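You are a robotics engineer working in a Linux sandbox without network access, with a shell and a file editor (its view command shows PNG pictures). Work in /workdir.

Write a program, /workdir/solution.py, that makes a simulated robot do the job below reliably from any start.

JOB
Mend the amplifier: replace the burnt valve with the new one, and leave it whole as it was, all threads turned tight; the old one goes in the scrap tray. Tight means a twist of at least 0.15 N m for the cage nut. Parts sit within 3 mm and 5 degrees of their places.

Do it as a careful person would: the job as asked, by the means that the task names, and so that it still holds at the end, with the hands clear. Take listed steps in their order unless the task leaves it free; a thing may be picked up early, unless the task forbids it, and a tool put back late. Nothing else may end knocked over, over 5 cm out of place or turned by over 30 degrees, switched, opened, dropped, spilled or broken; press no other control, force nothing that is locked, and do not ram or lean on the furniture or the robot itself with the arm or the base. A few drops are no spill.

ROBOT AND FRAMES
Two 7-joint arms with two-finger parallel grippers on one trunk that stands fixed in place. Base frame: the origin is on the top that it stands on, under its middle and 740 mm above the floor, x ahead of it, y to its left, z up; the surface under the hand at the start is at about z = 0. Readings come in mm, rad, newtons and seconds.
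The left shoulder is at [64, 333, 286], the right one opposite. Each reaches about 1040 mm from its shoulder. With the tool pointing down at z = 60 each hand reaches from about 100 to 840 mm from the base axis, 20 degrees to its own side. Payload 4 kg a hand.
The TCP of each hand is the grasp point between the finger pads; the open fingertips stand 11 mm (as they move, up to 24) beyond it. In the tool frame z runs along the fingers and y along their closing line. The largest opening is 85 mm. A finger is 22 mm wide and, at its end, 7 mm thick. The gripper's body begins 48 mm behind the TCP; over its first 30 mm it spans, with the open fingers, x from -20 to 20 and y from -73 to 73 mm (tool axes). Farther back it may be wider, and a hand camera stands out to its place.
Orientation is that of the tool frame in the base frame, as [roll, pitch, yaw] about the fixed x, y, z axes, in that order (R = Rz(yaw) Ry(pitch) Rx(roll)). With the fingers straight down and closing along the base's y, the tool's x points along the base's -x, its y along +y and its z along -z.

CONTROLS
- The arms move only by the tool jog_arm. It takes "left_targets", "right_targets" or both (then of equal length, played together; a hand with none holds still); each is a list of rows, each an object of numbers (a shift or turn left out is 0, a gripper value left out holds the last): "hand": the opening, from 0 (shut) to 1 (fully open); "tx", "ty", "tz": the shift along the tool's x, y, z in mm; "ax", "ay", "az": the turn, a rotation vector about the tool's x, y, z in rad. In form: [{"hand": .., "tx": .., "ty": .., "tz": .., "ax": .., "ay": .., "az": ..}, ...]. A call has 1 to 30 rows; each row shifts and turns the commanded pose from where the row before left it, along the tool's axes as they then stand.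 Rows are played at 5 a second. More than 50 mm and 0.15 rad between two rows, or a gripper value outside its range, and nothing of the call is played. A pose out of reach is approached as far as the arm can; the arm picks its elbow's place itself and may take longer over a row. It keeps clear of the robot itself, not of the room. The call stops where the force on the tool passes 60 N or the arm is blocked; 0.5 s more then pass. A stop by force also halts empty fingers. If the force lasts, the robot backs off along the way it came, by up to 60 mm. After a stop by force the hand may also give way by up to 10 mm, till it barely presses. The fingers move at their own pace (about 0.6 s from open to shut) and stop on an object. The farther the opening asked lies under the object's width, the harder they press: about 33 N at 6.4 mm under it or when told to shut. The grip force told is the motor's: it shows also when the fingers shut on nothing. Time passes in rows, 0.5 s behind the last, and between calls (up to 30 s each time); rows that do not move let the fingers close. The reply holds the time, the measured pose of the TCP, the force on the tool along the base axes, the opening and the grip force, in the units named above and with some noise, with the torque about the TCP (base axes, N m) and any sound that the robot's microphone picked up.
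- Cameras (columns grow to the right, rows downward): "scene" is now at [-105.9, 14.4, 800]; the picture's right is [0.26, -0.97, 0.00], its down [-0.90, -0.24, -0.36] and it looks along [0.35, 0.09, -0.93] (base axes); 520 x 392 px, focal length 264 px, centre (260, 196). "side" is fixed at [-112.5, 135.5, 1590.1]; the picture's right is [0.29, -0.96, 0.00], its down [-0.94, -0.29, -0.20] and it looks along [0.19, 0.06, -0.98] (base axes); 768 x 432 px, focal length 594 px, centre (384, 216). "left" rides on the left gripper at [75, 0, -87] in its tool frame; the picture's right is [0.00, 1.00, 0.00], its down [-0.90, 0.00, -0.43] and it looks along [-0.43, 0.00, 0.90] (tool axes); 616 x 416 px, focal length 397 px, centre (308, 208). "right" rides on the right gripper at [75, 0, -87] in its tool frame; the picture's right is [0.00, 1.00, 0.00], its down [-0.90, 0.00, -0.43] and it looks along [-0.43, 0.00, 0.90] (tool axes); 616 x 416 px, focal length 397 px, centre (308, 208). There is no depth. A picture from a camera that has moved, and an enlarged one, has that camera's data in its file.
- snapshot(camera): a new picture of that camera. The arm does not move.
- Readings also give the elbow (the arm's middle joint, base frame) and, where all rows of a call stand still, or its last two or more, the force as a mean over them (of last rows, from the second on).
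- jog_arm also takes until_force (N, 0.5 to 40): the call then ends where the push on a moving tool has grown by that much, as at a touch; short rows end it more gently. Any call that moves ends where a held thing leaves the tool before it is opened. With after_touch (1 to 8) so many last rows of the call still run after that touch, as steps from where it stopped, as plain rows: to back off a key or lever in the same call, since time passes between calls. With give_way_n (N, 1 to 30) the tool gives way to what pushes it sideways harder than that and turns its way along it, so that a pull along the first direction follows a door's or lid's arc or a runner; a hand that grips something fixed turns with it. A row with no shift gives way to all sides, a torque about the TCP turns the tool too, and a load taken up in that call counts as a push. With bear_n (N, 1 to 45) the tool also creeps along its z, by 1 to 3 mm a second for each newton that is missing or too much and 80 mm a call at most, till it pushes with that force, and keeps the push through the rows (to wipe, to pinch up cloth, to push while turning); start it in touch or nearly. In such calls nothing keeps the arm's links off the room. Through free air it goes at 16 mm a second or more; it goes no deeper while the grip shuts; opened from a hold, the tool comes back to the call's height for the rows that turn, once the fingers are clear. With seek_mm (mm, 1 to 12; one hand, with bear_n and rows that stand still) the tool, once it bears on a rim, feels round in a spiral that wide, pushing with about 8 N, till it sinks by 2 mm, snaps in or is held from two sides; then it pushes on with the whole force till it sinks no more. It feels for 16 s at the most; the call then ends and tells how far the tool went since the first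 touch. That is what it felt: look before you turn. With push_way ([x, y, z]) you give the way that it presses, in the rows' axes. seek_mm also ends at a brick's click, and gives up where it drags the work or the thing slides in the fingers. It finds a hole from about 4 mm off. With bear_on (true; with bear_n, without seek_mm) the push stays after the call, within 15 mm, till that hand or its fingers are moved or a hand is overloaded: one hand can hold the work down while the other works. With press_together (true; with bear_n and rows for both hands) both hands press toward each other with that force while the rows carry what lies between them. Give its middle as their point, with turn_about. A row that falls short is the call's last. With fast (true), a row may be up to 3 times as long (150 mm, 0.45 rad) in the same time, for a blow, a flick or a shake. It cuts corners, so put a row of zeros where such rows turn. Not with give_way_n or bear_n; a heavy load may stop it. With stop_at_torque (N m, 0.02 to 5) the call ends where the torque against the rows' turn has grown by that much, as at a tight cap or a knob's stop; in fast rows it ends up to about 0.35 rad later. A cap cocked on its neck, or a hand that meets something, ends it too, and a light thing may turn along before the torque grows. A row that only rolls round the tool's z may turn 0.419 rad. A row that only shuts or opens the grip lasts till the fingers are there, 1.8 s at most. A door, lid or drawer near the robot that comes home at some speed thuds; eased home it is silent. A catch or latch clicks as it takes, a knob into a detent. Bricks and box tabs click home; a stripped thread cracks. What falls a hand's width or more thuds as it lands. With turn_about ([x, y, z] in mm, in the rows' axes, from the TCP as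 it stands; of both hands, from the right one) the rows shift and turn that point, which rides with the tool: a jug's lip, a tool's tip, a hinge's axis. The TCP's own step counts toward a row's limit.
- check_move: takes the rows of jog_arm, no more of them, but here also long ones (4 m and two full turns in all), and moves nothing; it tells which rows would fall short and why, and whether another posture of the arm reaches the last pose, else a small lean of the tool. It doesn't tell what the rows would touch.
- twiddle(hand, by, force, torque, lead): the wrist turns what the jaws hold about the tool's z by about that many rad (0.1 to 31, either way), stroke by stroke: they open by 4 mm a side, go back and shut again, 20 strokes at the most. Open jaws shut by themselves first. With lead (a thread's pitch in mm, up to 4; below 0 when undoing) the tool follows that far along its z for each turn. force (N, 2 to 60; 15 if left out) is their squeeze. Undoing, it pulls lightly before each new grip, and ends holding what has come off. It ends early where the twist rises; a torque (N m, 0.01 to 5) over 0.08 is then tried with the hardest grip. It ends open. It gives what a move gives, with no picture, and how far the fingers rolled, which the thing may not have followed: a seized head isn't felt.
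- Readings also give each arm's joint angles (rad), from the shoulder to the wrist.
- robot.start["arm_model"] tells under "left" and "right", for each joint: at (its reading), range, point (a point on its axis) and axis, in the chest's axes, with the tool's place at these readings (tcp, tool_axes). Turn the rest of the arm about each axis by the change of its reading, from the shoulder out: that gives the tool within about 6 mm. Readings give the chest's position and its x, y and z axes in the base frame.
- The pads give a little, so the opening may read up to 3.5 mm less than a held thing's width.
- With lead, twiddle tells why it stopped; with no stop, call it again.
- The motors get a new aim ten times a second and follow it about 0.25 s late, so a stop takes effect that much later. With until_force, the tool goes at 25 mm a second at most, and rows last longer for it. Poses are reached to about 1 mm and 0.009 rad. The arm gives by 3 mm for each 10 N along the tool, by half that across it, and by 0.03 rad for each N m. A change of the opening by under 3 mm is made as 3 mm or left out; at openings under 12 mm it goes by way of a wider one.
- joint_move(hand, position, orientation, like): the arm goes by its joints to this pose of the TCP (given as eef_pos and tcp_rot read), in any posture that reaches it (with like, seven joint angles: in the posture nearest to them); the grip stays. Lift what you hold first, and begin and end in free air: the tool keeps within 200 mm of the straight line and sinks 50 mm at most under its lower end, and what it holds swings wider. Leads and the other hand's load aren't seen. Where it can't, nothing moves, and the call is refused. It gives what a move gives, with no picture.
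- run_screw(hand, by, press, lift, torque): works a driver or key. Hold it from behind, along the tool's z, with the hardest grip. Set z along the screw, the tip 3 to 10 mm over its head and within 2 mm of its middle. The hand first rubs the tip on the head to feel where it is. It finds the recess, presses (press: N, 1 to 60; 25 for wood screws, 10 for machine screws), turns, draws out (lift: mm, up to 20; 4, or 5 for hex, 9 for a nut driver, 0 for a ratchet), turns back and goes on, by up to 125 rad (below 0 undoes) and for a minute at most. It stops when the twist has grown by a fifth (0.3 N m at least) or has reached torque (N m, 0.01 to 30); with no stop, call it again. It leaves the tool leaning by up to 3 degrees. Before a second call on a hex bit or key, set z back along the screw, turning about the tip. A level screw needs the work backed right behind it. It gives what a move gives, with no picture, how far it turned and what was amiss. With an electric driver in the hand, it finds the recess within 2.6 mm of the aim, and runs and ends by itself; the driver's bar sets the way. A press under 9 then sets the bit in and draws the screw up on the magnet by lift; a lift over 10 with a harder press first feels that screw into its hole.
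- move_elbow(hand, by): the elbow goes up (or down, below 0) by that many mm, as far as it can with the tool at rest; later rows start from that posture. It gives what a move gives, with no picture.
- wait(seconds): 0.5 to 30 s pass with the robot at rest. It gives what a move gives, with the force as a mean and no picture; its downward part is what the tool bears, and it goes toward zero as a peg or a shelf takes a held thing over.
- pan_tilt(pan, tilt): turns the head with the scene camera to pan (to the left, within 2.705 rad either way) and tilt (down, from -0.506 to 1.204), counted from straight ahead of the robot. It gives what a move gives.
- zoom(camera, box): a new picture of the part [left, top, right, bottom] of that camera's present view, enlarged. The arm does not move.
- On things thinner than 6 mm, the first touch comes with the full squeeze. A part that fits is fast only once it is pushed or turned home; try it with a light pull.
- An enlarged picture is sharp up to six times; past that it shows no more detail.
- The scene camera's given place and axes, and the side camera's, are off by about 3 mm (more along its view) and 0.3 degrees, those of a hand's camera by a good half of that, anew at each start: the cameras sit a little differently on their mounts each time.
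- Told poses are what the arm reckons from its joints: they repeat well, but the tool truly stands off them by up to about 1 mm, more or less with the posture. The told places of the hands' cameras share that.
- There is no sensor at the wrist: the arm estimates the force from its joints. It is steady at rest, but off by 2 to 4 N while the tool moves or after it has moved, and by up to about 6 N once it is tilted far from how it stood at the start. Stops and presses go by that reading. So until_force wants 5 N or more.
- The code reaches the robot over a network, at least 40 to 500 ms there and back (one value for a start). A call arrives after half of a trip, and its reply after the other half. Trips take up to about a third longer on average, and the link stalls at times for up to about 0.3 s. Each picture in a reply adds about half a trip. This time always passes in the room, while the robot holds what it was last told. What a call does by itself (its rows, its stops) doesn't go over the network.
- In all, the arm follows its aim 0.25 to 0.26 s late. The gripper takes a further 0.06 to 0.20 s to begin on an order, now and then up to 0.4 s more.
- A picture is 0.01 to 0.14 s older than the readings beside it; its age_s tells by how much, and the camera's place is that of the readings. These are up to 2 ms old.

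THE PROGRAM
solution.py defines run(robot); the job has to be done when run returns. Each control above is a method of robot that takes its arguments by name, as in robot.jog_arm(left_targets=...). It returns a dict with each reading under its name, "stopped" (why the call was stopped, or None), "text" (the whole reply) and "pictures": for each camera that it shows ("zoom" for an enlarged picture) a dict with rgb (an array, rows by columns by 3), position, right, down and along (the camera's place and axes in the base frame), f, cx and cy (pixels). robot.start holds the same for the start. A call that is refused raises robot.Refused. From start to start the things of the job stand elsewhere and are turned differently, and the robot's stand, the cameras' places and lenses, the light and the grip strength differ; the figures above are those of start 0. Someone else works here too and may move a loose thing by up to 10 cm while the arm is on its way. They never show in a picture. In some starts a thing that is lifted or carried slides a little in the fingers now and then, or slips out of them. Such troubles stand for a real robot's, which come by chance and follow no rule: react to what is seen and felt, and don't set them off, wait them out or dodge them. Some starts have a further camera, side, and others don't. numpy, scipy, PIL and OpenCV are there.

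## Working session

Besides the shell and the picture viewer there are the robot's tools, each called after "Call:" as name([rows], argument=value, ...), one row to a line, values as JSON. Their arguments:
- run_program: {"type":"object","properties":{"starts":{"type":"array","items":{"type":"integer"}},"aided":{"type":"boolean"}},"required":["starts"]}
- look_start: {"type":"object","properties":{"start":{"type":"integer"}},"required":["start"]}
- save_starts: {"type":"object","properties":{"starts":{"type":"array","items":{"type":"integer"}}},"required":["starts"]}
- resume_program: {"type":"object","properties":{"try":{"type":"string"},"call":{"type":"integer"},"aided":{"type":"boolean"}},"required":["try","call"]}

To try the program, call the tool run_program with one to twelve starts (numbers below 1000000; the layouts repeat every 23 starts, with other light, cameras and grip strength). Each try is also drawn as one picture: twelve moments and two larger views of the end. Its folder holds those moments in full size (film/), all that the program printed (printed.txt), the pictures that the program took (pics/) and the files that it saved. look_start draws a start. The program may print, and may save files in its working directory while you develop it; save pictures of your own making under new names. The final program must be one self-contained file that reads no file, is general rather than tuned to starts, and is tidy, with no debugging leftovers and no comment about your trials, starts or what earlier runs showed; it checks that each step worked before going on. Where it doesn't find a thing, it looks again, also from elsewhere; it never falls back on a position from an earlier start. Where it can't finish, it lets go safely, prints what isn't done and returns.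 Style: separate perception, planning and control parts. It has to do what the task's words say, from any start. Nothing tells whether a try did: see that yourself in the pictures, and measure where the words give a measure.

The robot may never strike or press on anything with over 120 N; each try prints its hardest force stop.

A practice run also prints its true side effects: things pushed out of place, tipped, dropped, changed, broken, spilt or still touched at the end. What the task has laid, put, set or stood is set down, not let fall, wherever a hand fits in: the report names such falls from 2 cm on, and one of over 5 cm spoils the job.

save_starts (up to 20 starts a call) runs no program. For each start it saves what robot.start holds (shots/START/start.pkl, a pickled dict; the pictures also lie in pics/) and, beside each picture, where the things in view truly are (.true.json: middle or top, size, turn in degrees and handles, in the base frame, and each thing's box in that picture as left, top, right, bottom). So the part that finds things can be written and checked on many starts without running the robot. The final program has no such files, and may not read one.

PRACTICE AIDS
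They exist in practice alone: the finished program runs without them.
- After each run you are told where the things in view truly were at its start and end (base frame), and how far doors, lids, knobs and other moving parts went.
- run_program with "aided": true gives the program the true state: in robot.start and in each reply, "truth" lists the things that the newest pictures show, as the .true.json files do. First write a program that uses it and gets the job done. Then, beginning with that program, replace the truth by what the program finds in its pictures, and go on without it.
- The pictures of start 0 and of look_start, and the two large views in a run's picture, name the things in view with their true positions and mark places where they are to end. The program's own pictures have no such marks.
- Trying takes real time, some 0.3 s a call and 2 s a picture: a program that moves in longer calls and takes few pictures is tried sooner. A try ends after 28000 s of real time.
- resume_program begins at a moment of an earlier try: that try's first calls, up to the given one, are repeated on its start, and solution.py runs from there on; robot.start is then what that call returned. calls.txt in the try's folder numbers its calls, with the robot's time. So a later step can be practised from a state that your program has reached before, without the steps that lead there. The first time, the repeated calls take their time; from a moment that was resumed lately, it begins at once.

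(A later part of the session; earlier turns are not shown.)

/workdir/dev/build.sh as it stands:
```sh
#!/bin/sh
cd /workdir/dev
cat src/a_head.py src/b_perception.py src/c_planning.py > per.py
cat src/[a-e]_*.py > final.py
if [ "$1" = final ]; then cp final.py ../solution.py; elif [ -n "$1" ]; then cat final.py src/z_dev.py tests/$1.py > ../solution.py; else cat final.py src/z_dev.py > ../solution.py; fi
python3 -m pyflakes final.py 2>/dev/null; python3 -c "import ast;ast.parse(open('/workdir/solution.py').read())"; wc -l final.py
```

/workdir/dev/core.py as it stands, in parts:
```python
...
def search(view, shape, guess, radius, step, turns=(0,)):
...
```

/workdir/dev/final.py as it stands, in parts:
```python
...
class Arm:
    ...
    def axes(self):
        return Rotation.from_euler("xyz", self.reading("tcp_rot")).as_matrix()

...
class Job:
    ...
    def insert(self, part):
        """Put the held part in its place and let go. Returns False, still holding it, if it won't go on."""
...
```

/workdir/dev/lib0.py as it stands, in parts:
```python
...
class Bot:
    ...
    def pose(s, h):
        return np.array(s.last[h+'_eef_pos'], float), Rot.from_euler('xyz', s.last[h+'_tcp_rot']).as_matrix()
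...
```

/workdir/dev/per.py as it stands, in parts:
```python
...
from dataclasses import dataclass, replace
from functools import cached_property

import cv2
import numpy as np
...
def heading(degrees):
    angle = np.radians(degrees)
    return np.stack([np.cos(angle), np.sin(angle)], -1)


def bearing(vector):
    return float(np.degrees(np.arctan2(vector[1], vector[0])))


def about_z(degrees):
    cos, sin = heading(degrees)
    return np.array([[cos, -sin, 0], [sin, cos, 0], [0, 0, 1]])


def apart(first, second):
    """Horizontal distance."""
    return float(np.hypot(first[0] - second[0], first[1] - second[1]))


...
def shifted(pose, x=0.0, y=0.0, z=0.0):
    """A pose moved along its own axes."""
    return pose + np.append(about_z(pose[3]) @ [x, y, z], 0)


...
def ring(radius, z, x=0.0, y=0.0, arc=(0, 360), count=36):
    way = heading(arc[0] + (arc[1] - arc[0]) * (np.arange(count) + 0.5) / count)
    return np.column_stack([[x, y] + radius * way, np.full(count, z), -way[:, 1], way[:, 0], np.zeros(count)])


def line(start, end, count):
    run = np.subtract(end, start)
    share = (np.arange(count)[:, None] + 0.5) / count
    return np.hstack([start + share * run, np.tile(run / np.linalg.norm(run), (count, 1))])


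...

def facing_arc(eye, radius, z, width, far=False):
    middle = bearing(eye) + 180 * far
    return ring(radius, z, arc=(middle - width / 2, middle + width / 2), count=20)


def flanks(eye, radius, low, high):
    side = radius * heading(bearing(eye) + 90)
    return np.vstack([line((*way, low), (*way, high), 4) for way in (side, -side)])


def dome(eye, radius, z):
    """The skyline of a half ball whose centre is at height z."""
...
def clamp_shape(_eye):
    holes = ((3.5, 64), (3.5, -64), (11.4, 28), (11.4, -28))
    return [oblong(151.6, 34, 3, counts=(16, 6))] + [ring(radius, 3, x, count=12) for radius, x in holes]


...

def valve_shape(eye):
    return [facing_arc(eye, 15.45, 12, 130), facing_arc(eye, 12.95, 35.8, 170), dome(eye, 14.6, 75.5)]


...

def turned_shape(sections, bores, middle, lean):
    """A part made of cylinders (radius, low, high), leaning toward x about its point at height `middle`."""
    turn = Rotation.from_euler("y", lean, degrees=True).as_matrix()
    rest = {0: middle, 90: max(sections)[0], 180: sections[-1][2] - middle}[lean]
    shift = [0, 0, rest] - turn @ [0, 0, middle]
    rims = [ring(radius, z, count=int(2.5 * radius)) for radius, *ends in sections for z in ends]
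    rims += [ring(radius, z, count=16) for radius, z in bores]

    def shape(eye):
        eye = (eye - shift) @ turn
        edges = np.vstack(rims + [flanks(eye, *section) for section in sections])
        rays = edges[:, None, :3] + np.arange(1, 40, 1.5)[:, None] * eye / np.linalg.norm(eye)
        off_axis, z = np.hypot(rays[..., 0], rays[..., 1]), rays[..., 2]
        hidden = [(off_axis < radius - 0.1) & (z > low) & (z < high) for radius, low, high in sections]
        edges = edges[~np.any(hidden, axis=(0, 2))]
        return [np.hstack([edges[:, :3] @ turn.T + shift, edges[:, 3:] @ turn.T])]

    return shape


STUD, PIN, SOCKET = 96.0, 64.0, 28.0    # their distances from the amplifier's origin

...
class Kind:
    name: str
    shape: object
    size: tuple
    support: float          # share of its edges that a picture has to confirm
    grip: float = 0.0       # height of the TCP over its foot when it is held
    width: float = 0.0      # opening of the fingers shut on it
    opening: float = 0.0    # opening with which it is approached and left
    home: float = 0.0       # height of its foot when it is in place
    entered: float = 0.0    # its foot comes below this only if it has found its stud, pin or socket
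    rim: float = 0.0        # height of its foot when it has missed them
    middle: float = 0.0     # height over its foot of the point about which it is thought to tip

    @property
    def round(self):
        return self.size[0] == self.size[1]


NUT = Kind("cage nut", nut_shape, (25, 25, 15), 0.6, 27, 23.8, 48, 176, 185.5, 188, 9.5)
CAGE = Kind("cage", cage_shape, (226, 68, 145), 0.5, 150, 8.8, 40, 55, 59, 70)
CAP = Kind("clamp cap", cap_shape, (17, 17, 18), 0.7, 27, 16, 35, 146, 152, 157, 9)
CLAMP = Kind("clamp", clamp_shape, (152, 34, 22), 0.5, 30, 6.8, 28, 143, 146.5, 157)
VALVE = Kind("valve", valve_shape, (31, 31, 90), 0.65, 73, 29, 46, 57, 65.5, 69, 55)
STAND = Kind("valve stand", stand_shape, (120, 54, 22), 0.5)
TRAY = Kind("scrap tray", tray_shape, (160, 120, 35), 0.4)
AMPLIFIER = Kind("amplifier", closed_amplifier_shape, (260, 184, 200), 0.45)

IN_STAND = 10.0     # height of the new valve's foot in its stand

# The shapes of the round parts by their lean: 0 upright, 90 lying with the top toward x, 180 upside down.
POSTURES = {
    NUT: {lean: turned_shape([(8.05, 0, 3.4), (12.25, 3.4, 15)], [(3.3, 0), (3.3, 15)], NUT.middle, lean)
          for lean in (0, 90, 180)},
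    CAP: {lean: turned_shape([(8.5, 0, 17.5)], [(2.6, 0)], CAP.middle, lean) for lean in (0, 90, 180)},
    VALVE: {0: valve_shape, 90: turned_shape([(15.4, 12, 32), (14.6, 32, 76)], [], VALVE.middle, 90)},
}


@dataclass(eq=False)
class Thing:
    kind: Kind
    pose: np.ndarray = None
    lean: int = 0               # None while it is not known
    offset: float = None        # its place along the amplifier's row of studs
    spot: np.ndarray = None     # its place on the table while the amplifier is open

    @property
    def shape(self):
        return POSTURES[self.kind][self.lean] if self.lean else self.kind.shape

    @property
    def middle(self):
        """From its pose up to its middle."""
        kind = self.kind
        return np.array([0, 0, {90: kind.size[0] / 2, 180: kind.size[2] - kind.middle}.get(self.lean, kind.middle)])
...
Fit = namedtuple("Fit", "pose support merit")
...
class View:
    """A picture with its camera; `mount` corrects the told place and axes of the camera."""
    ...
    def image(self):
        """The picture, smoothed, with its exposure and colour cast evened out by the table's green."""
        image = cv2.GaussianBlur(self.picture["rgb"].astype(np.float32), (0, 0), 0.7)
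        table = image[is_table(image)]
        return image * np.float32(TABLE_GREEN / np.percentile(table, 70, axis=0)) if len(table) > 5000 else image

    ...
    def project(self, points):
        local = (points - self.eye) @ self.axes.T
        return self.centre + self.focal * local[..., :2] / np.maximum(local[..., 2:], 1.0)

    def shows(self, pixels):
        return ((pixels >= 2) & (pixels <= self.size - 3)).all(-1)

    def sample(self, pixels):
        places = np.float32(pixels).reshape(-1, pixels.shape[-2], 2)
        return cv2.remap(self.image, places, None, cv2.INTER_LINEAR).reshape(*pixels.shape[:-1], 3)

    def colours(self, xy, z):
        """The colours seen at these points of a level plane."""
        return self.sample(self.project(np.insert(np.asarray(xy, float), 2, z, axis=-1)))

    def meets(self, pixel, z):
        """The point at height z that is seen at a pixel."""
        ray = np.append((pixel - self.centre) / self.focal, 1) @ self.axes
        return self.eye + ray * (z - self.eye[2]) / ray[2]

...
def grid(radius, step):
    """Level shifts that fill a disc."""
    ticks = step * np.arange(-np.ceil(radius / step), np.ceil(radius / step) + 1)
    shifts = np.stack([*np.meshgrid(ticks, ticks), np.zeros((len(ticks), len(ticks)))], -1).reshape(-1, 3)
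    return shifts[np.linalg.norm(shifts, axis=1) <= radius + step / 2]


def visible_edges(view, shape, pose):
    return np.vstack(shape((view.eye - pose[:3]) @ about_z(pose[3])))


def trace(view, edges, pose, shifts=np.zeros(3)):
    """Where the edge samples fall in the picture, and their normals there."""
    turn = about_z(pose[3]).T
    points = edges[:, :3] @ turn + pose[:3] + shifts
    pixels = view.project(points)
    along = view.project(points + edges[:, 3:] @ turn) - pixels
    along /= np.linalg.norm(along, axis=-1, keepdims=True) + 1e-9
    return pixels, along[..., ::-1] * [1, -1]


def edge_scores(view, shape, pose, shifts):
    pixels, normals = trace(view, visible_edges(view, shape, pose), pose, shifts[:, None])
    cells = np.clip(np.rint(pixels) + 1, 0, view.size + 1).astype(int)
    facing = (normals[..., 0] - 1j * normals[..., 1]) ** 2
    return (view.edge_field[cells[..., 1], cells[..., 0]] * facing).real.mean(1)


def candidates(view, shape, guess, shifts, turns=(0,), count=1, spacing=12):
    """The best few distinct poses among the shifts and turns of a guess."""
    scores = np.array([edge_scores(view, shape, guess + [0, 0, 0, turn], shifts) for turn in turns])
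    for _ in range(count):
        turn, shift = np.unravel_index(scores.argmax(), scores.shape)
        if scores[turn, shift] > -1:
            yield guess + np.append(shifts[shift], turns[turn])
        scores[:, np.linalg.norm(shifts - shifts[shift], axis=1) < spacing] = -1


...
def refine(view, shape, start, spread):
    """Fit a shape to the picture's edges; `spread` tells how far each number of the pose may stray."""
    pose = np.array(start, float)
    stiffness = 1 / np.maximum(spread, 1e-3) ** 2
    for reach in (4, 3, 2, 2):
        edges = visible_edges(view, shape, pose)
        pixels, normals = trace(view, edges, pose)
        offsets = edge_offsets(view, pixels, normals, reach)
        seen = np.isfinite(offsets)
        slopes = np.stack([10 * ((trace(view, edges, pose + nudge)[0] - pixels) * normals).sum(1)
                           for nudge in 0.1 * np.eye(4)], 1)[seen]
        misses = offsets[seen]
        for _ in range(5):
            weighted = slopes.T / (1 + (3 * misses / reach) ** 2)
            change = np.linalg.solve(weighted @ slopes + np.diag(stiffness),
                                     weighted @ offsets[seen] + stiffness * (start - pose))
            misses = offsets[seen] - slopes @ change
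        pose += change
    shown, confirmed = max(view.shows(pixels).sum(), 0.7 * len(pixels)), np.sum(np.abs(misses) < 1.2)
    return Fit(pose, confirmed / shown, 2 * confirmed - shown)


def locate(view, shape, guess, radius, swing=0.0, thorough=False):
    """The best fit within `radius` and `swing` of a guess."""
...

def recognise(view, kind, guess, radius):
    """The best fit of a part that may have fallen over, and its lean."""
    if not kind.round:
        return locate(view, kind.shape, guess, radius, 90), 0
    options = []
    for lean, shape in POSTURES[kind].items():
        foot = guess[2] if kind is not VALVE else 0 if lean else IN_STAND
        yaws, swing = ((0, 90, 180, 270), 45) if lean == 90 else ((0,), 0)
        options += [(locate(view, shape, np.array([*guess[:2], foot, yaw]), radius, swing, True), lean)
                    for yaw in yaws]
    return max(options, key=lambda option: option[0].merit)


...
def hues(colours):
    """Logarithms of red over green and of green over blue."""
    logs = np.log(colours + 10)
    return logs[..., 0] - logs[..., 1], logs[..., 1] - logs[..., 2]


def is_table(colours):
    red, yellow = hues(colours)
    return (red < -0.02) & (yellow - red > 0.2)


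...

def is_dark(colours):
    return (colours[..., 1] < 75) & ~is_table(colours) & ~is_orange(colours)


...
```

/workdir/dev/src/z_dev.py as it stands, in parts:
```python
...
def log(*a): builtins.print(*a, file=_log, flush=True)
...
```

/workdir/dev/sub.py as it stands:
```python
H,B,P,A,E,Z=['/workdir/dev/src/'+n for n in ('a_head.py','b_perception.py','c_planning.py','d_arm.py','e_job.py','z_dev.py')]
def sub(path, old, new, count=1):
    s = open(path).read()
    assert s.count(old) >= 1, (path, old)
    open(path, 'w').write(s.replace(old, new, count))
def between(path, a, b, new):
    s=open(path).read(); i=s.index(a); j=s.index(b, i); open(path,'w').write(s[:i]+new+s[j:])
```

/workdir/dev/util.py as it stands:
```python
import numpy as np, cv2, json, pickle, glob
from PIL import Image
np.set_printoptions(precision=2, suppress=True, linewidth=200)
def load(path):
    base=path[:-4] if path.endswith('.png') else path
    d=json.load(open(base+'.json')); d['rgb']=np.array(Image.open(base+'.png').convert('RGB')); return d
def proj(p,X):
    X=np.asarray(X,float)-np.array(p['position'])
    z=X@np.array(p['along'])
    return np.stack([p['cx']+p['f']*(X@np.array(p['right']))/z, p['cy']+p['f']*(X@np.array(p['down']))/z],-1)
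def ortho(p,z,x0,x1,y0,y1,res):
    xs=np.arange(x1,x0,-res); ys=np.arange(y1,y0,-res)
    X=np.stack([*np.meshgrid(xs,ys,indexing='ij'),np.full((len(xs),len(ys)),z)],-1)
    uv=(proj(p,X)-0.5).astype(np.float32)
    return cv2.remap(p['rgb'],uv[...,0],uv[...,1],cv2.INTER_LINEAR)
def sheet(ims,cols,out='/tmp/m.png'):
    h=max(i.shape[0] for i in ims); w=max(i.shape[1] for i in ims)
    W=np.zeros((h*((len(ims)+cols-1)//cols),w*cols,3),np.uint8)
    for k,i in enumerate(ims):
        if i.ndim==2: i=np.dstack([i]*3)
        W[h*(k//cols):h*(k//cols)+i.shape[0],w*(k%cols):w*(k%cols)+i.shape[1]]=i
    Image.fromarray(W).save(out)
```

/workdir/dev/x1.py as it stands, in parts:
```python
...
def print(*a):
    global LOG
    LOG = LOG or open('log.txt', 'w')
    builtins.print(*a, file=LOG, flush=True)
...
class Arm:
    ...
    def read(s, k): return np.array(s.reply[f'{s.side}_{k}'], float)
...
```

View /tmp/m.png

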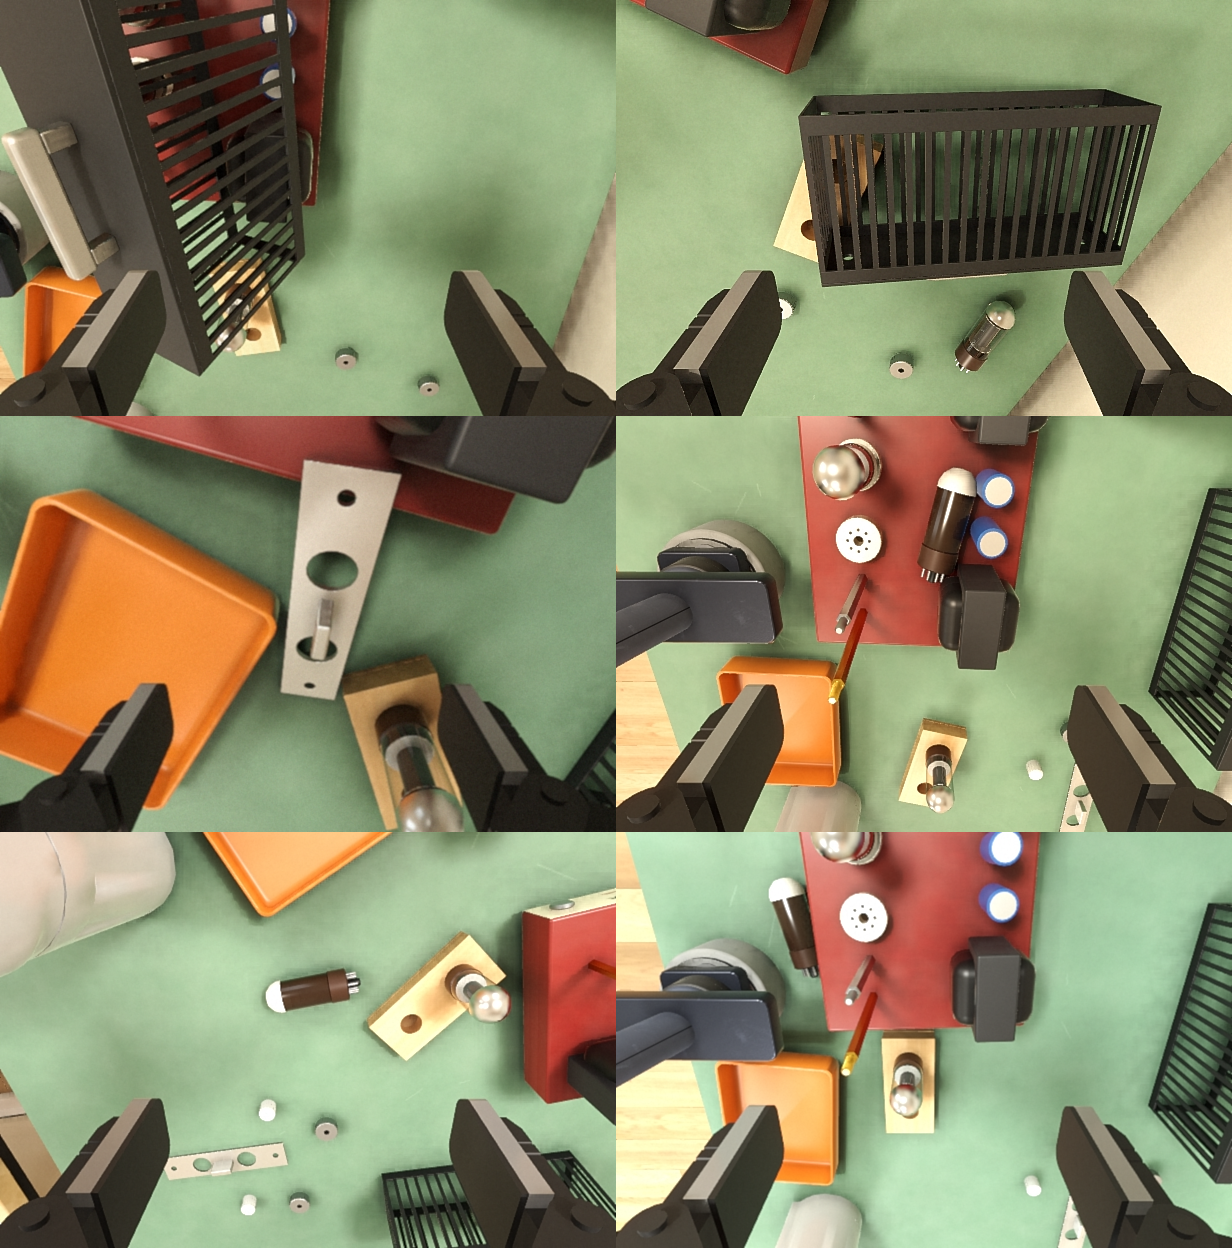

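```bash
cd /workdir/dev && mkdir -p old && cp -r src old/src_039 && python3 - <<'EOF'
from sub import *
sub(H,'''def apart(first, second):''','''def orientation(pose):
    """A thing's axes. After its yaw, the pose of a tumbled thing has a pitch and a roll."""
    return Rotation.from_euler("ZYX", [*pose[3:], 0, 0][:3], degrees=True).as_matrix()


def apart(first, second):''')
sub(H,'''def facing_arc(eye''','''def block(eye, size, z, spacing):
    """The edges that are seen of a block whose middle is at height z."""
    half, edges = np.divide(size, 2), []
    for axis, signs in product(range(3), product((-1, 1), repeat=2)):
        way, run = np.insert(signs, axis, 0), half * np.eye(3)[axis]
        if np.any((eye - [0, 0, z]) * way > half):
            middle = way * half + [0, 0, z]
            edges.append(line(middle - run, middle + run, max(2, int(size[axis] / spacing))))
    return np.vstack(edges)


def facing_arc(eye''')
sub(H,'''from functools import cached_property
''','''from functools import cached_property
from itertools import product
''')
sub(H,'''def valve_shape(eye):''','''def tumbled_cage_shape(eye):
    """The origin lies in the handle's bar."""
    return [block(eye, (226, 68, 121), -79, 14), block(eye, (70, 9, 9), 0, 5)]


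def tumbled_clamp_shape(eye):
    """The origin lies in the handle."""
    return [edge - [0, 0, CLAMP.middle, 0, 0, 0] for edge in clamp_shape(eye)]


def fallen_valve_shape(eye):
    sides = [flanks(eye, 15.4, 13, 32), flanks(eye, 14.6, 36, 56), flanks(eye, 14.6, 56, 76)]
    return sides + [facing_arc(eye, 15.4, 12, 150), facing_arc(eye, 14.6, 75.5, 150)[::2], dome(eye, 14.6, 75.5)]


def valve_shape(eye):''')
between(H,'def turned_shape(','STUD, PIN','''def cylinders(sections, bores):
    """The shape of a part made of cylinders (radius, low, high), with the mouths (radius, z) of its bore."""
    rims = [ring(radius, z, count=int(2.5 * radius)) for radius, *ends in sections for z in ends]
    rims += [ring(radius, z, count=16) for radius, z in bores]

    def shape(eye):
        edges = np.vstack(rims + [flanks(eye, *section) for section in sections])
        rays = edges[:, None, :3] + np.arange(1, 40, 1.5)[:, None] * eye / np.linalg.norm(eye)
        off_axis, z = np.hypot(rays[..., 0], rays[..., 1]), rays[..., 2]
        hidden = [(off_axis < radius - 0.1) & (z > low) & (z < high) for radius, low, high in sections]
        return [edges[~np.any(hidden, axis=(0, 2))]]

    return shape


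def leaning(kind, upright, lean):
    """A round part's shape when it rests on the ground, leaning toward x."""
    turn = orientation([0, 0, 0, 0, lean])
    shift = [0, 0, kind.rest(lean)] - turn @ [0, 0, kind.middle]

    def shape(eye):
        edges = np.vstack(upright((eye - shift) @ turn))
        return [np.hstack([edges[:, :3] @ turn.T + shift, edges[:, 3:] @ turn.T])]

    return shape


''')
sub(H,'''        return self.size[0] == self.size[1]
''','''        return self.size[0] == self.size[1]

    def rest(self, lean):
        """The height of its middle over its pose."""
        return {90: self.size[0] / 2, 180: self.size[2] - self.middle}.get(lean, self.middle)
''')
sub(H,'nut_shape, (25, 25, 15)','nut_shape, (24.5, 24.5, 15)')
sub(H,'150, 8.8, 40, 55, 59, 70)','150, 8.8, 40, 55, 59, 70, 139.5)')
sub(H,'143, 146.5, 157)','143, 146.5, 157, 13)')
sub(H,'cap_shape, (17, 17, 18)','cap_shape, (17, 17, 17.5)')
between(H,'POSTURES = {','@dataclass(eq=False)','''POSTURES = {
    NUT: {lean: leaning(NUT, cylinders([(8.05, 0, 3.4), (12.25, 3.4, 15)], [(3.3, 0), (3.3, 15)]), lean)
          for lean in (0, 90, 180)},
    CAP: {lean: leaning(CAP, cylinders([(8.5, 0, 17.5)], [(2.6, 0)]), lean) for lean in (0, 90, 180)},
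    VALVE: {0: valve_shape, 90: leaning(VALVE, fallen_valve_shape, 90)},
}

# For the long parts: their shape when they have tumbled, the length of its bright metal, and likely leans.
TUMBLES = {
    CAGE: (tumbled_cage_shape, HANDLE, [(0, roll) for roll in range(-90, 91, 15)]),
    CLAMP: (tumbled_clamp_shape, CLAMP.size[0], list(product(range(-45, 46, 15), (-25, 0, 25)))),
}


''')
sub(H,'''IN_STAND = 10.0     # height of the new valve's foot in its stand
''','''IN_STAND = 10.0     # height of the new valve's foot in its stand
HANDLE = 70.0       # length of the cage's handle
''')
sub(H,'''    lean: int = 0               # None while it is not known''','''    lean: object = 0            # a key of POSTURES, or a long part's (pitch, roll); None while it is not known''')
between(H,'''    @property
    def shape(self):''','''# =====''','''XXX''') if False else None
s=open(H).read()
i=s.index('''    @property
    def shape(self):''')
s=s[:i]+'''    @property
    def tumbled(self):
        return bool(self.lean) and not self.kind.round

    @property
    def shape(self):
        return POSTURES[self.kind][self.lean] if self.lean and self.kind.round else self.kind.shape

    @property
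    def middle(self):
        """From its pose up to its middle."""
        return np.array([0, 0, self.kind.rest(self.lean)])


'''
open(H,'w').write(s)
sub(B,'shape((view.eye - pose[:3]) @ about_z(pose[3]))','shape((view.eye - pose[:3]) @ orientation(pose))')
sub(B,'turn = about_z(pose[3]).T','turn = orientation(pose).T')
sub(B,'''edge_scores(view, shape, guess + [0, 0, 0, turn], shifts)''','''edge_scores(view, shape, guess + turn * np.eye(len(guess))[3], shifts)''')
sub(B,'''            yield guess + np.append(shifts[shift], turns[turn])''','''            yield guess + np.pad([*shifts[shift], turns[turn]], (0, len(guess) - 4))''')
sub(B,'for nudge in 0.1 * np.eye(4)]','for nudge in 0.1 * np.eye(len(pose))]')
sub(B,'''def recognise(view, kind, guess, radius):
    """The best fit of a part that may have fallen over, and its lean."""
    if not kind.round:
        return locate(view, kind.shape, guess, radius, 90), 0
''','''def metal_bars(view, length):
    """Poses at which a level bar of about this length would look like a bright oblong patch in the picture."""
    bright = cv2.morphologyEx(np.uint8(is_metal(view.image)), cv2.MORPH_OPEN, np.ones((3, 3)))
    for outline in cv2.findContours(bright, cv2.RETR_EXTERNAL, cv2.CHAIN_APPROX_SIMPLE)[0]:
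        middle, sides, angle = cv2.minAreaRect(outline)
        half = max(sides) / 2 * heading(angle + 90 * (sides[1] > sides[0]))
        for z in np.arange(15, view.eye[2] - 100, 15) if max(sides) > 2 * min(sides) else ():
            first, second = (view.meets(np.add(middle, way), z) for way in (half, -half))
            if 0.8 < apart(first, second) / length < 1.15:
                yield np.append((first + second) / 2, bearing(first - second))


def recognise_tumbled(view, kind):
    """The best fit of a long part at any lean, and that lean. Its pose is as if it hung upright by its handle."""
    shape, length, leans = TUMBLES[kind]
    shifts = grid(14, 2.5)
    guesses = [next(candidates(view, shape, np.append(bar, lean), shifts, (-3, 0, 3)), None)
               for bar in metal_bars(view, length) for lean in leans]
    guesses = sorted((guess for guess in guesses if guess is not None),
                     key=lambda guess: -edge_scores(view, shape, guess, np.zeros((1, 3)))[0])[:30]
    for _ in range(3):
        fits = [refine(view, shape, guess, [8, 8, 15, 6, 12, 12]) for guess in guesses]
        guesses = [fit.pose for fit in sorted(fits, key=lambda fit: -fit.merit)[:8]]
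    best = max(fits, key=lambda fit: fit.merit, default=Fit(np.zeros(6), 0, -np.inf))
    return best._replace(pose=best.pose[:4] - [0, 0, kind.middle, 0]), tuple(best.pose[4:])


def recognise(view, kind, guess, radius):
    """The best fit of a part that may have fallen over, and its lean."""
    if not kind.round:
        upright = locate(view, kind.shape, guess * [1, 1, 0, 1], radius, 90)
        return (upright, 0) if upright.support > 0.8 else max(
            (upright, 0), recognise_tumbled(view, kind), key=lambda option: option[0].support)
''')
sub(B,'''def is_dark(colours):''','''def is_metal(colours):
    red, yellow = hues(colours)
    return (colours.mean(-1) > 90) & (red > -0.06) & (red < 0.2) & (yellow < 0.25)


def is_dark(colours):''')
EOF
./build.sh; cat > t40.py <<'EOF'
import sys,time
from util import *
from per import *
from geo import *
def pics_after(run, pat='TEST drop|held thing left'):
    import re
    L=open(f'../runs/{run}/log.txt').read().split('\n')
    i=max(k for k,l in enumerate(L) if re.search(pat,l))
    return [int(l.split('pic')[-1]) for l in L[i:] if 'snapshot' in l]
if __name__=='__main__':
  ims=[]
  for run,name,kind in (('038_start1','valve cage',CAGE),('038_start9','valve cage',CAGE),('039_start42','valve cage',CAGE),('038_start3','valve clamp',CLAMP),('037_start36','valve clamp',CLAMP)):
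    for n in pics_after(run):
        d=load(f'../runs/{run}/s{n:03d}'); v=View(d,np.array(d['mount']))
        t=[t for t in d['truth'] if t['name']==name]
        t0=time.time(); fit,lean=recognise_tumbled(v,kind); dt=time.time()-t0
        p=np.r_[fit.pose+[0,0,kind.middle,0],lean]; c=p[:3]+orientation(p)@[0,0,kind.size[2]/2-kind.middle]
        print(run,n,len(list(metal_bars(v,TUMBLES[kind][1]))),'%.1fs'%dt,'s=%.2f m=%.0f'%fit[1:],p, (np.array(t[0]['centre'])-c, proj(d,t[0]['centre']).round()) if t else '')
EOF
cat geo.py; python3 t40.py
```

```text
1701 final.py
from util import *
from per import *
CAL=json.load(open('cal.json'))
def views(tag,runs='02[24]'):
    for f in sorted(glob.glob(f'../runs/{runs}_start*/s*_{tag}.png')):
        q=np.array(CAL[f.split('/')[2]]); p=load(f); v=View(p,q[:6]); v.name=f[8:-4]; v.p=p
        a,b=q[7:9],q[9:11]; v.amp=np.r_[(a+b)/2,0,bearing(b-a)]; v.tcp=np.array(p['tcp']); v.yaw=bearing(np.array(p['R'])[:,0])
        yield v
def truth(v,name,X=None):
    X=v.tcp if X is None else X
    c=[t for t in v.p['truth'] if t['name']==name and 'centre' in t]
    return min(c,key=lambda t:np.linalg.norm(np.array(t['centre'])[:2]-X[:2])) if c else None
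def draw(v,shape,pose,half=None,size=300,centre=None):
    px,_=trace(v,visible_edges(v,shape,pose),pose)
    if half is None: k=size/v.size[0]; M=np.array([[k,0,0],[0,k,0]]); sz=(size,int(v.size[1]*k))
    else:
        u=(px.max(0)+px.min(0))/2 if centre is None else centre; k=size/2/half; M=np.array([[k,0,size/2-k*u[0]],[0,k,size/2-k*u[1]]]); sz=(size,size)
    im=cv2.warpAffine(v.picture['rgb'],M,sz,flags=cv2.INTER_CUBIC)
    for a in px@M[:,:2].T+M[:,2]: cv2.circle(im,tuple(int(x) for x in np.rint(a*8)),8,(255,0,255),-1,cv2.LINE_AA,3)
    return im
def fit_params(make,x0,data,reaches=(6,4,3,2,2),prior=3.,free=None):
    """data: [(view,pose)]; free: spread for per-view pose refinement"""
    x=np.array(x0,float); data=[[v,np.array(p,float),np.array(p,float)] for v,p in data]
    for reach in reaches:
        A=[];B=[];tot=0
        for d in data:
            v=d[0]
            if free is not None: d[1]=refine(v,make(*x),d[1],free,d[2]).pose
            pose=d[1]
            px,nm=trace(v,visible_edges(v,make(*x),pose),pose); o=edge_offsets(v,px,nm,reach); ok=np.isfinite(o); tot+=len(o)
            J=np.stack([((trace(v,visible_edges(v,make(*(x+.05*u)),pose),pose)[0]-px)*nm).sum(1)/.05 for u in np.eye(len(x))],1)
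            A.append(J[ok]);B.append(o[ok])
        A=np.vstack(A);B=np.concatenate(B); dx=np.zeros(len(x))
        for _ in range(8):
            w=1/(1+((B-A@dx)/(reach/3))**2); dx=np.linalg.solve((A.T*w)@A+np.eye(len(x))/prior**2,(A.T*w)@B)
        x+=dx
    return x,(np.abs(B-A@dx)<1).sum()/tot,[d[1] for d in data]
038_start1 17 12 1.6s s=0.75 m=49 [212.41 117.89 228.14 -86.83   5.29  29.2 ] (array([ 0.25, -3.09, -1.9 ]), array([177., 148.]))
038_start1 18 6 1.0s s=0.39 m=-25 [ 95.8   37.32 117.24 160.88  -1.36  76.44] (array([170.88, 146.1 ,  66.47]), array([82., -3.]))
038_start1 19 34 4.0s s=0.78 m=35 [174.68 105.25 196.36 -84.44   3.72 -57.42] (array([126.74,  19.89,   7.65]), array([204., 285.]))
038_start1 20 21 2.4s s=0.76 m=45 [213.07 113.56 222.21 -87.22   4.59  28.59] (array([0.14, 2.18, 4.44]), array([417.,  28.]))
038_start1 21 3 0.6s s=0.41 m=-17 [ 345.87   61.82  243.53 -130.      1.93  -59.57] (array([-57.35,  22.17, -41.62]), array([-52., 139.]))
038_start1 22 27 3.2s s=0.57 m=15 [ 230.03 -138.05   19.31  -87.59    3.35   59.76] (array([-42.78, 255.65, 182.38]), array([371., 332.]))
038_start1 23 3 0.6s s=0.39 m=-21 [ 372.11 -166.35  241.5  -125.1     0.9   -89.67] (array([-72.3 , 249.82, -73.11]), array([-364., -507.]))
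038_start1 24 3 0.7s s=0.40 m=-19 [ 288.14 -210.71  230.32  -55.73    0.96   89.45] (array([-98.51, 294.98, -61.68]), array([ 502., -746.]))
038_start1 25 3 0.6s s=0.40 m=-22 [ 375.73 -380.92  242.1  -125.13   -1.24   89.9 ] (array([-185.52,  541.48,  -73.98]), array([-2083., -4449.]))
038_start1 26 3 0.6s s=0.47 m=-7 [ 522.96 -551.21  168.84  -35.45    2.32  -90.06] (array([-239.11,  727.79,   -0.91]), array([3059., -752.]))
038_start1 27 7 1.0s s=0.42 m=-16 [ 371.57 -430.72  241.17  -55.59   -1.11  -90.73] (array([-71.29, 590.57, -74.02]), array([  -591., -12784.]))
038_start1 28 9 1.2s s=0.44 m=-12 [ 333.2  -574.49  156.64  -37.48   -2.61   -3.3 ] (array([-88.27, 701.4 ,  78.18]), array([1674.,  162.]))
038_start1 29 22 2.5s s=0.53 m=5 [313.79 188.98 209.48 -94.35   2.95 -90.85] (array([ -1.99, -72.01, -42.47]), array([357.,  16.]))
038_start9 17 17 1.9s s=0.53 m=5 [ 187.47   41.64  226.24 -128.24   -1.09  -91.  ] (array([ 305.14, -109.11, -179.42]), array([469., 245.]))
038_start9 18 19 2.1s s=0.53 m=6 [181.32  96.91 162.41 -91.23   0.1   54.24] (array([ 204.32, -121.81,  -75.25]), array([493.,  -3.]))
038_start9 19 10 1.3s s=0.48 m=-3 [ 10.85  35.76  49.86 -12.22   2.87  74.21] (array([ 416.4 , -124.96,   16.35]), array([574., 197.]))
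038_start9 20 3 0.6s s=0.45 m=-10 [ 358.51   59.33  241.86 -129.33    1.24   89.34] (array([  29.66,  -42.88, -193.09]), array([297., 251.]))
038_start9 21 21 2.3s s=0.50 m=1 [154.83 155.2  191.79 -91.54  -0.34  77.66] (array([ 219.74, -179.36, -129.47]), array([516., 356.]))
038_start9 22 3 0.6s s=0.46 m=-9 [  93.14 -205.19  243.17 -125.51    8.79  -89.54] (array([ 401.35,  140.21, -194.64]), array([653., -57.]))
038_start9 23 18 2.1s s=0.56 m=10 [ 252.71 -499.29   95.46  -94.68  -10.05  -89.79] (array([254.07, 467.86, -47.22]), array([653., 347.]))
038_start9 24 9 1.1s s=0.89 m=63 [ 467.47  -87.76   41.16 -154.14    3.82  -82.  ] (array([ 0.9 ,  1.79, 16.15]), array([268.,   6.]))
038_start9 25 3 0.6s s=0.40 m=-19 [ 381.53 -373.35  248.22 -125.54    1.27  -89.69] (array([ 112.98,  308.4 , -199.86]), array([ 249., -465.]))
038_start9 26 6 0.9s s=0.41 m=-17 [ 445.79 -355.63  188.25   34.87    7.05   89.24] (array([  32.6 ,  274.72, -139.37]), array([863., 194.]))
038_start9 27 20 2.0s s=0.42 m=-15 [ 184.81 -431.15  235.91 -125.58   -2.59  -88.69] (array([ 309.71,  366.24, -186.38]), array([ 645., -633.]))
038_start9 28 6 0.9s s=0.45 m=-11 [ 298.24 -372.52  185.01   34.89    5.6    89.71] (array([ 180.11,  291.58, -136.68]), array([782., 337.]))
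038_start9 29 21 2.6s s=0.48 m=-4 [509.9  269.8  129.59  26.55  -1.13  14.5 ] (array([ -63.55, -311.38,  -16.73]), array([243., 287.]))
038_start9 30 3 0.6s s=0.41 m=-17 [ 321.26  -86.93  179.25 -100.7     2.91  -89.4 ] (array([ 184.56,   48.46, -130.55]), array([356., 198.]))
039_start42 17 9 1.3s s=0.76 m=57 [574.4  -22.25  37.38 -85.9    0.4  -69.16] (array([-3.93,  1.57, 20.46]), array([391., 139.]))
039_start42 18 9 1.2s s=0.86 m=84 [574.67 -20.11  31.36 -85.94  -0.12 -91.04] (array([ 0.15, -0.15,  1.42]), array([379., 155.]))
039_start42 19 5 0.8s s=0.63 m=28 [ 471.14   81.37   44.18 -176.03    1.71   29.64] (array([ 32.84, -73.44,  48.03]), array([357.,  84.]))
039_start42 20 7 0.9s s=0.55 m=11 [406.66  64.3   16.78 -86.21   1.03  72.89] (array([ 37.47, -93.89,  36.93]), array([337.,  78.]))
039_start42 21 11 1.4s s=0.81 m=78 [572.89 -12.68  10.5   93.95  -3.13  88.69] (array([ 1.94, -7.79, 25.03]), array([239., 116.]))
039_start42 22 4 0.8s s=0.46 m=-9 [ 376.72 -161.73  236.27 -124.74    5.25  -89.31] (array([ 186.29,   98.49, -201.47]), array([356.,   7.]))
039_start42 23 10 1.4s s=0.86 m=84 [575.59 -20.8   32.06 -85.82  -0.08 -89.41] (array([-0.77,  0.69,  2.63]), array([365., 244.]))
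039_start42 24 22 2.6s s=0.66 m=33 [ 136.91   73.54   35.47 -114.24    3.01  -10.87] (array([ 381.2 , -106.88,   64.24]), array([635., 191.]))
039_start42 25 0 0.0s s=0.00 m=-inf [0. 0. 0. 0. 0. 0.] (array([508., -25., 101.]), array([733., -53.]))
039_start42 26 4 0.8s s=0.43 m=-13 [ 365.66 -399.39  219.63 -124.65   -0.56  -89.74] (array([ 197.46,  336.3 , -185.33]), array([ 377., -439.]))
039_start42 27 18 2.2s s=0.65 m=20 [364.26 314.5  107.17  -6.46 -14.64   2.76] (array([ 126.56, -340.81,   -8.42]), array([569., 347.]))
039_start42 28 27 3.2s s=0.45 m=-11 [ 519.74 -632.14   45.33  -52.67   -1.41   91.25] (array([-64.98, 566.49, -12.8 ]), array([ 762., -596.]))
039_start42 29 7 1.0s s=0.41 m=-17 [ 344.19 -397.74  158.46   33.54   -1.99   89.75] (array([ 200.81,  316.89, -124.17]), array([781., 358.]))
039_start42 30 8 1.0s s=0.73 m=56 [583.95 -18.45  32.33 -86.34  -0.64 -78.97] (array([-10.33,  -2.21,  14.48]), array([308., 185.]))
038_start3 26 2 0.4s s=0.99 m=72 [252.67 -33.94  46.77 -82.61  23.25   2.98] (array([ 0.33, -1.86, -3.93]), array([273., 125.]))
038_start3 27 17 1.6s s=0.96 m=84 [253.08 -32.91  49.53 -82.66  23.66   2.5 ] (array([-0.07, -2.9 , -6.7 ]), array([283., 118.]))
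038_start3 28 5 0.6s s=0.41 m=-16 [274.73  24.08 161.77 -86.83  29.67  22.96] (array([ -22.46,  -60.04, -119.17]), array([264., 156.]))
038_start3 29 2 0.4s s=0.99 m=90 [251.51 -33.94  46.36 -82.55  23.14   3.67] (array([ 1.47, -1.85, -3.52]), array([327., 209.]))
038_start3 30 14 1.4s s=0.42 m=-14 [   3.17 -327.98   91.7  -124.4    30.87  -27.19] (array([250.07, 291.71, -49.17]), array([394., -40.]))
038_start3 31 8 0.9s s=0.45 m=-10 [   3.71 -126.67   91.6  -124.44   31.78  -26.8 ] (array([249.51,  90.39, -49.09]), array([376., 203.]))
038_start3 32 9 0.9s s=0.39 m=-20 [ 255.07 -325.92   42.56 -124.51   28.04  -17.02] (array([ -2.1 , 289.85,   0.13]), array([34., 18.]))
038_start3 33 9 0.9s s=0.60 m=18 [ 258.33  -37.53   75.35 -105.44   43.67   23.17] (array([ -6.42,   1.51, -33.02]), array([119., 256.]))
038_start3 34 6 0.7s s=0.41 m=-16 [ -22.14   24.44   32.92 -124.43   27.58  -17.53] (array([275.14, -60.51,   9.77]), array([355., 355.]))
038_start3 35 14 1.4s s=0.80 m=39 [ 480.88 -509.81  167.22  -77.49   48.67    9.42] 
038_start3 36 10 1.0s s=0.41 m=-16 [ 287.36 -507.01   86.14 -124.43   31.98  -36.59] 
038_start3 37 15 1.4s s=0.92 m=78 [250.11 -35.03  49.28 -82.42  24.02   3.85] (array([ 2.86, -0.79, -6.46]), array([336.,  88.]))
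037_start36 56 2 0.3s s=0.99 m=90 [ 357.18 -250.58   22.81  -90.57    7.39    1.04] (array([-1.22,  0.32,  0.18]), array([355., 260.]))
037_start36 57 6 0.7s s=0.31 m=-24 [ 486.99 -216.03  205.3   -66.85   33.72  -21.83] (array([-129.9 ,  -34.63, -182.76]), array([333., 185.]))
037_start36 58 0 0.0s s=0.00 m=-inf [0. 0. 0. 0. 0. 0.] (array([ 356., -250.,   23.]), array([304., 177.]))
037_start36 59 2 0.3s s=0.96 m=84 [ 357.22 -250.94   22.16  -90.56    7.39    0.99] (array([-1.26,  0.68,  0.83]), array([298., 237.]))
037_start36 60 0 0.0s s=0.00 m=-inf [0. 0. 0. 0. 0. 0.] (array([ 354., -250.,   23.]), array([299., 183.]))
```

```bash
cd /workdir/dev; python3 - <<'EOF'
from util import *
from per import *
ims=[]
for run,n in (('037_start36',57),('037_start36',58),('038_start3',28),('038_start9',17),('039_start42',20),('038_start1',19)):
    d=load(f'../runs/{run}/s{n:03d}'); v=View(d,np.array(d['mount']))
    im=d['rgb'].copy(); m=is_metal(v.image); 
    im2=im.copy(); im2[m]=[255,0,255]
    ims+= [cv2.resize(x,None,fx=.6,fy=.6,interpolation=cv2.INTER_AREA) for x in (im,im2)]
    if run[:3]=='037': print(v.image[200,300], v.image[120,310])
sheet(ims,4)
EOF
```

```text
[109.68 135.89 103.12] [ 99.32 125.99  93.51]
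[154.38 163.75 146.02] [57.75 75.96 52.72]
```

View /tmp/m.png

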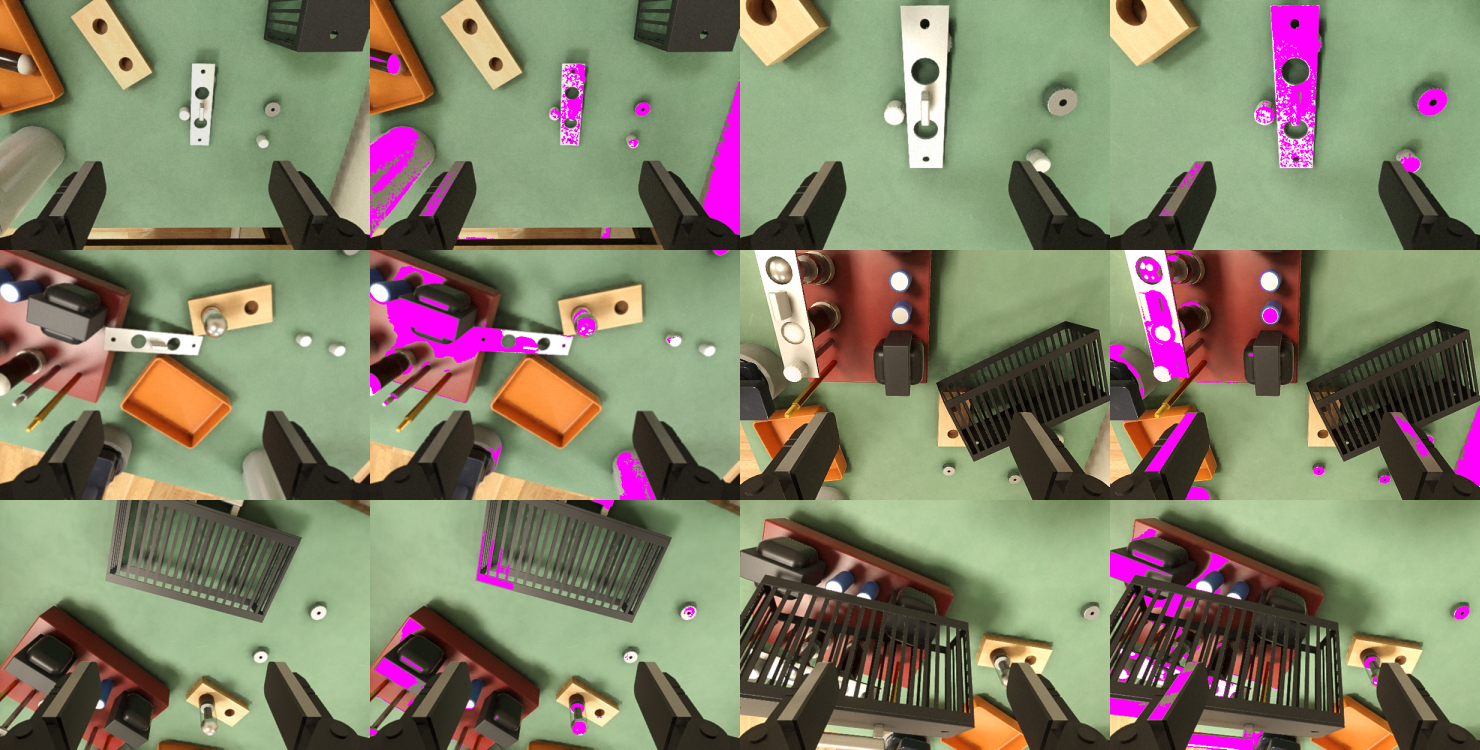

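```bash
cd /workdir/dev; python3 - <<'EOF'
from util import *
from per import *
import re
S={'clamp':[], 'handle':[], 'table':[], 'top':[]}
for run in sorted(glob.glob('../runs/03[79]_*')):
    for l in open(run+'/log.txt'):
        m=re.match(r'FIT locate pic(\d+) (clamp|cage)_shape .*-> \[([^\]]*)\] s=(\S+)',l)
        if not m or float(m[4])<0.7: continue
        d=load(f'{run}/s{int(m[1]):03d}'); v=View(d,np.array(d['mount'])); p=np.array(m[3].split(),float)
        def at(pts): 
            px=v.project(np.array([shifted(p,*q)[:3] for q in pts])); return v.sample(px[v.shows(px)]) if v.shows(px).any() else np.zeros((0,3))
        if m[2]=='clamp': S['clamp'].append(at([(x,y,3) for x in (45,50,55) for y in (-10,0,10)]))
        else: S['handle'].append(at([(x,0,144) for x in (15,20,25,30)])); S['top'].append(at([(x,y,121) for x in (50,60,70,80) for y in (-15,15)]))
        im=v.image[::20,::20].reshape(-1,3); S['table'].append(im[is_table(im)])
for k,c in S.items():
    c=np.vstack(c); r,y=hues(c); q=[1,5,50,95,99]
    print(k,len(c),'red',np.percentile(r,q),'yel',np.percentile(y,q),'y-r',np.percentile(y-r,q),'b',np.percentile(c.mean(1),q).round())
EOF
```

```text
clamp 702 red [-0.1  -0.07 -0.01  0.    0.01] yel [0.08 0.12 0.16 0.18 0.19] y-r [0.13 0.15 0.17 0.19 0.21] b [116. 122. 142. 167. 172.]
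handle 332 red [-0.1  -0.06 -0.02  0.02  0.05] yel [0.07 0.12 0.15 0.19 0.21] y-r [0.14 0.15 0.17 0.19 0.21] b [ 85.  90. 153. 171. 177.]
table 70903 red [-0.27 -0.25 -0.22 -0.04 -0.02] yel [0.17 0.2  0.28 0.35 0.4 ] y-r [0.22 0.25 0.5  0.6  0.64] b [ 20.  28. 114. 127. 152.]
top 579 red [-0.04 -0.03 -0.01  0.01  0.02] yel [0.1  0.11 0.13 0.15 0.16] y-r [0.1  0.11 0.15 0.17 0.18] b [40. 43. 55. 67. 73.]
```

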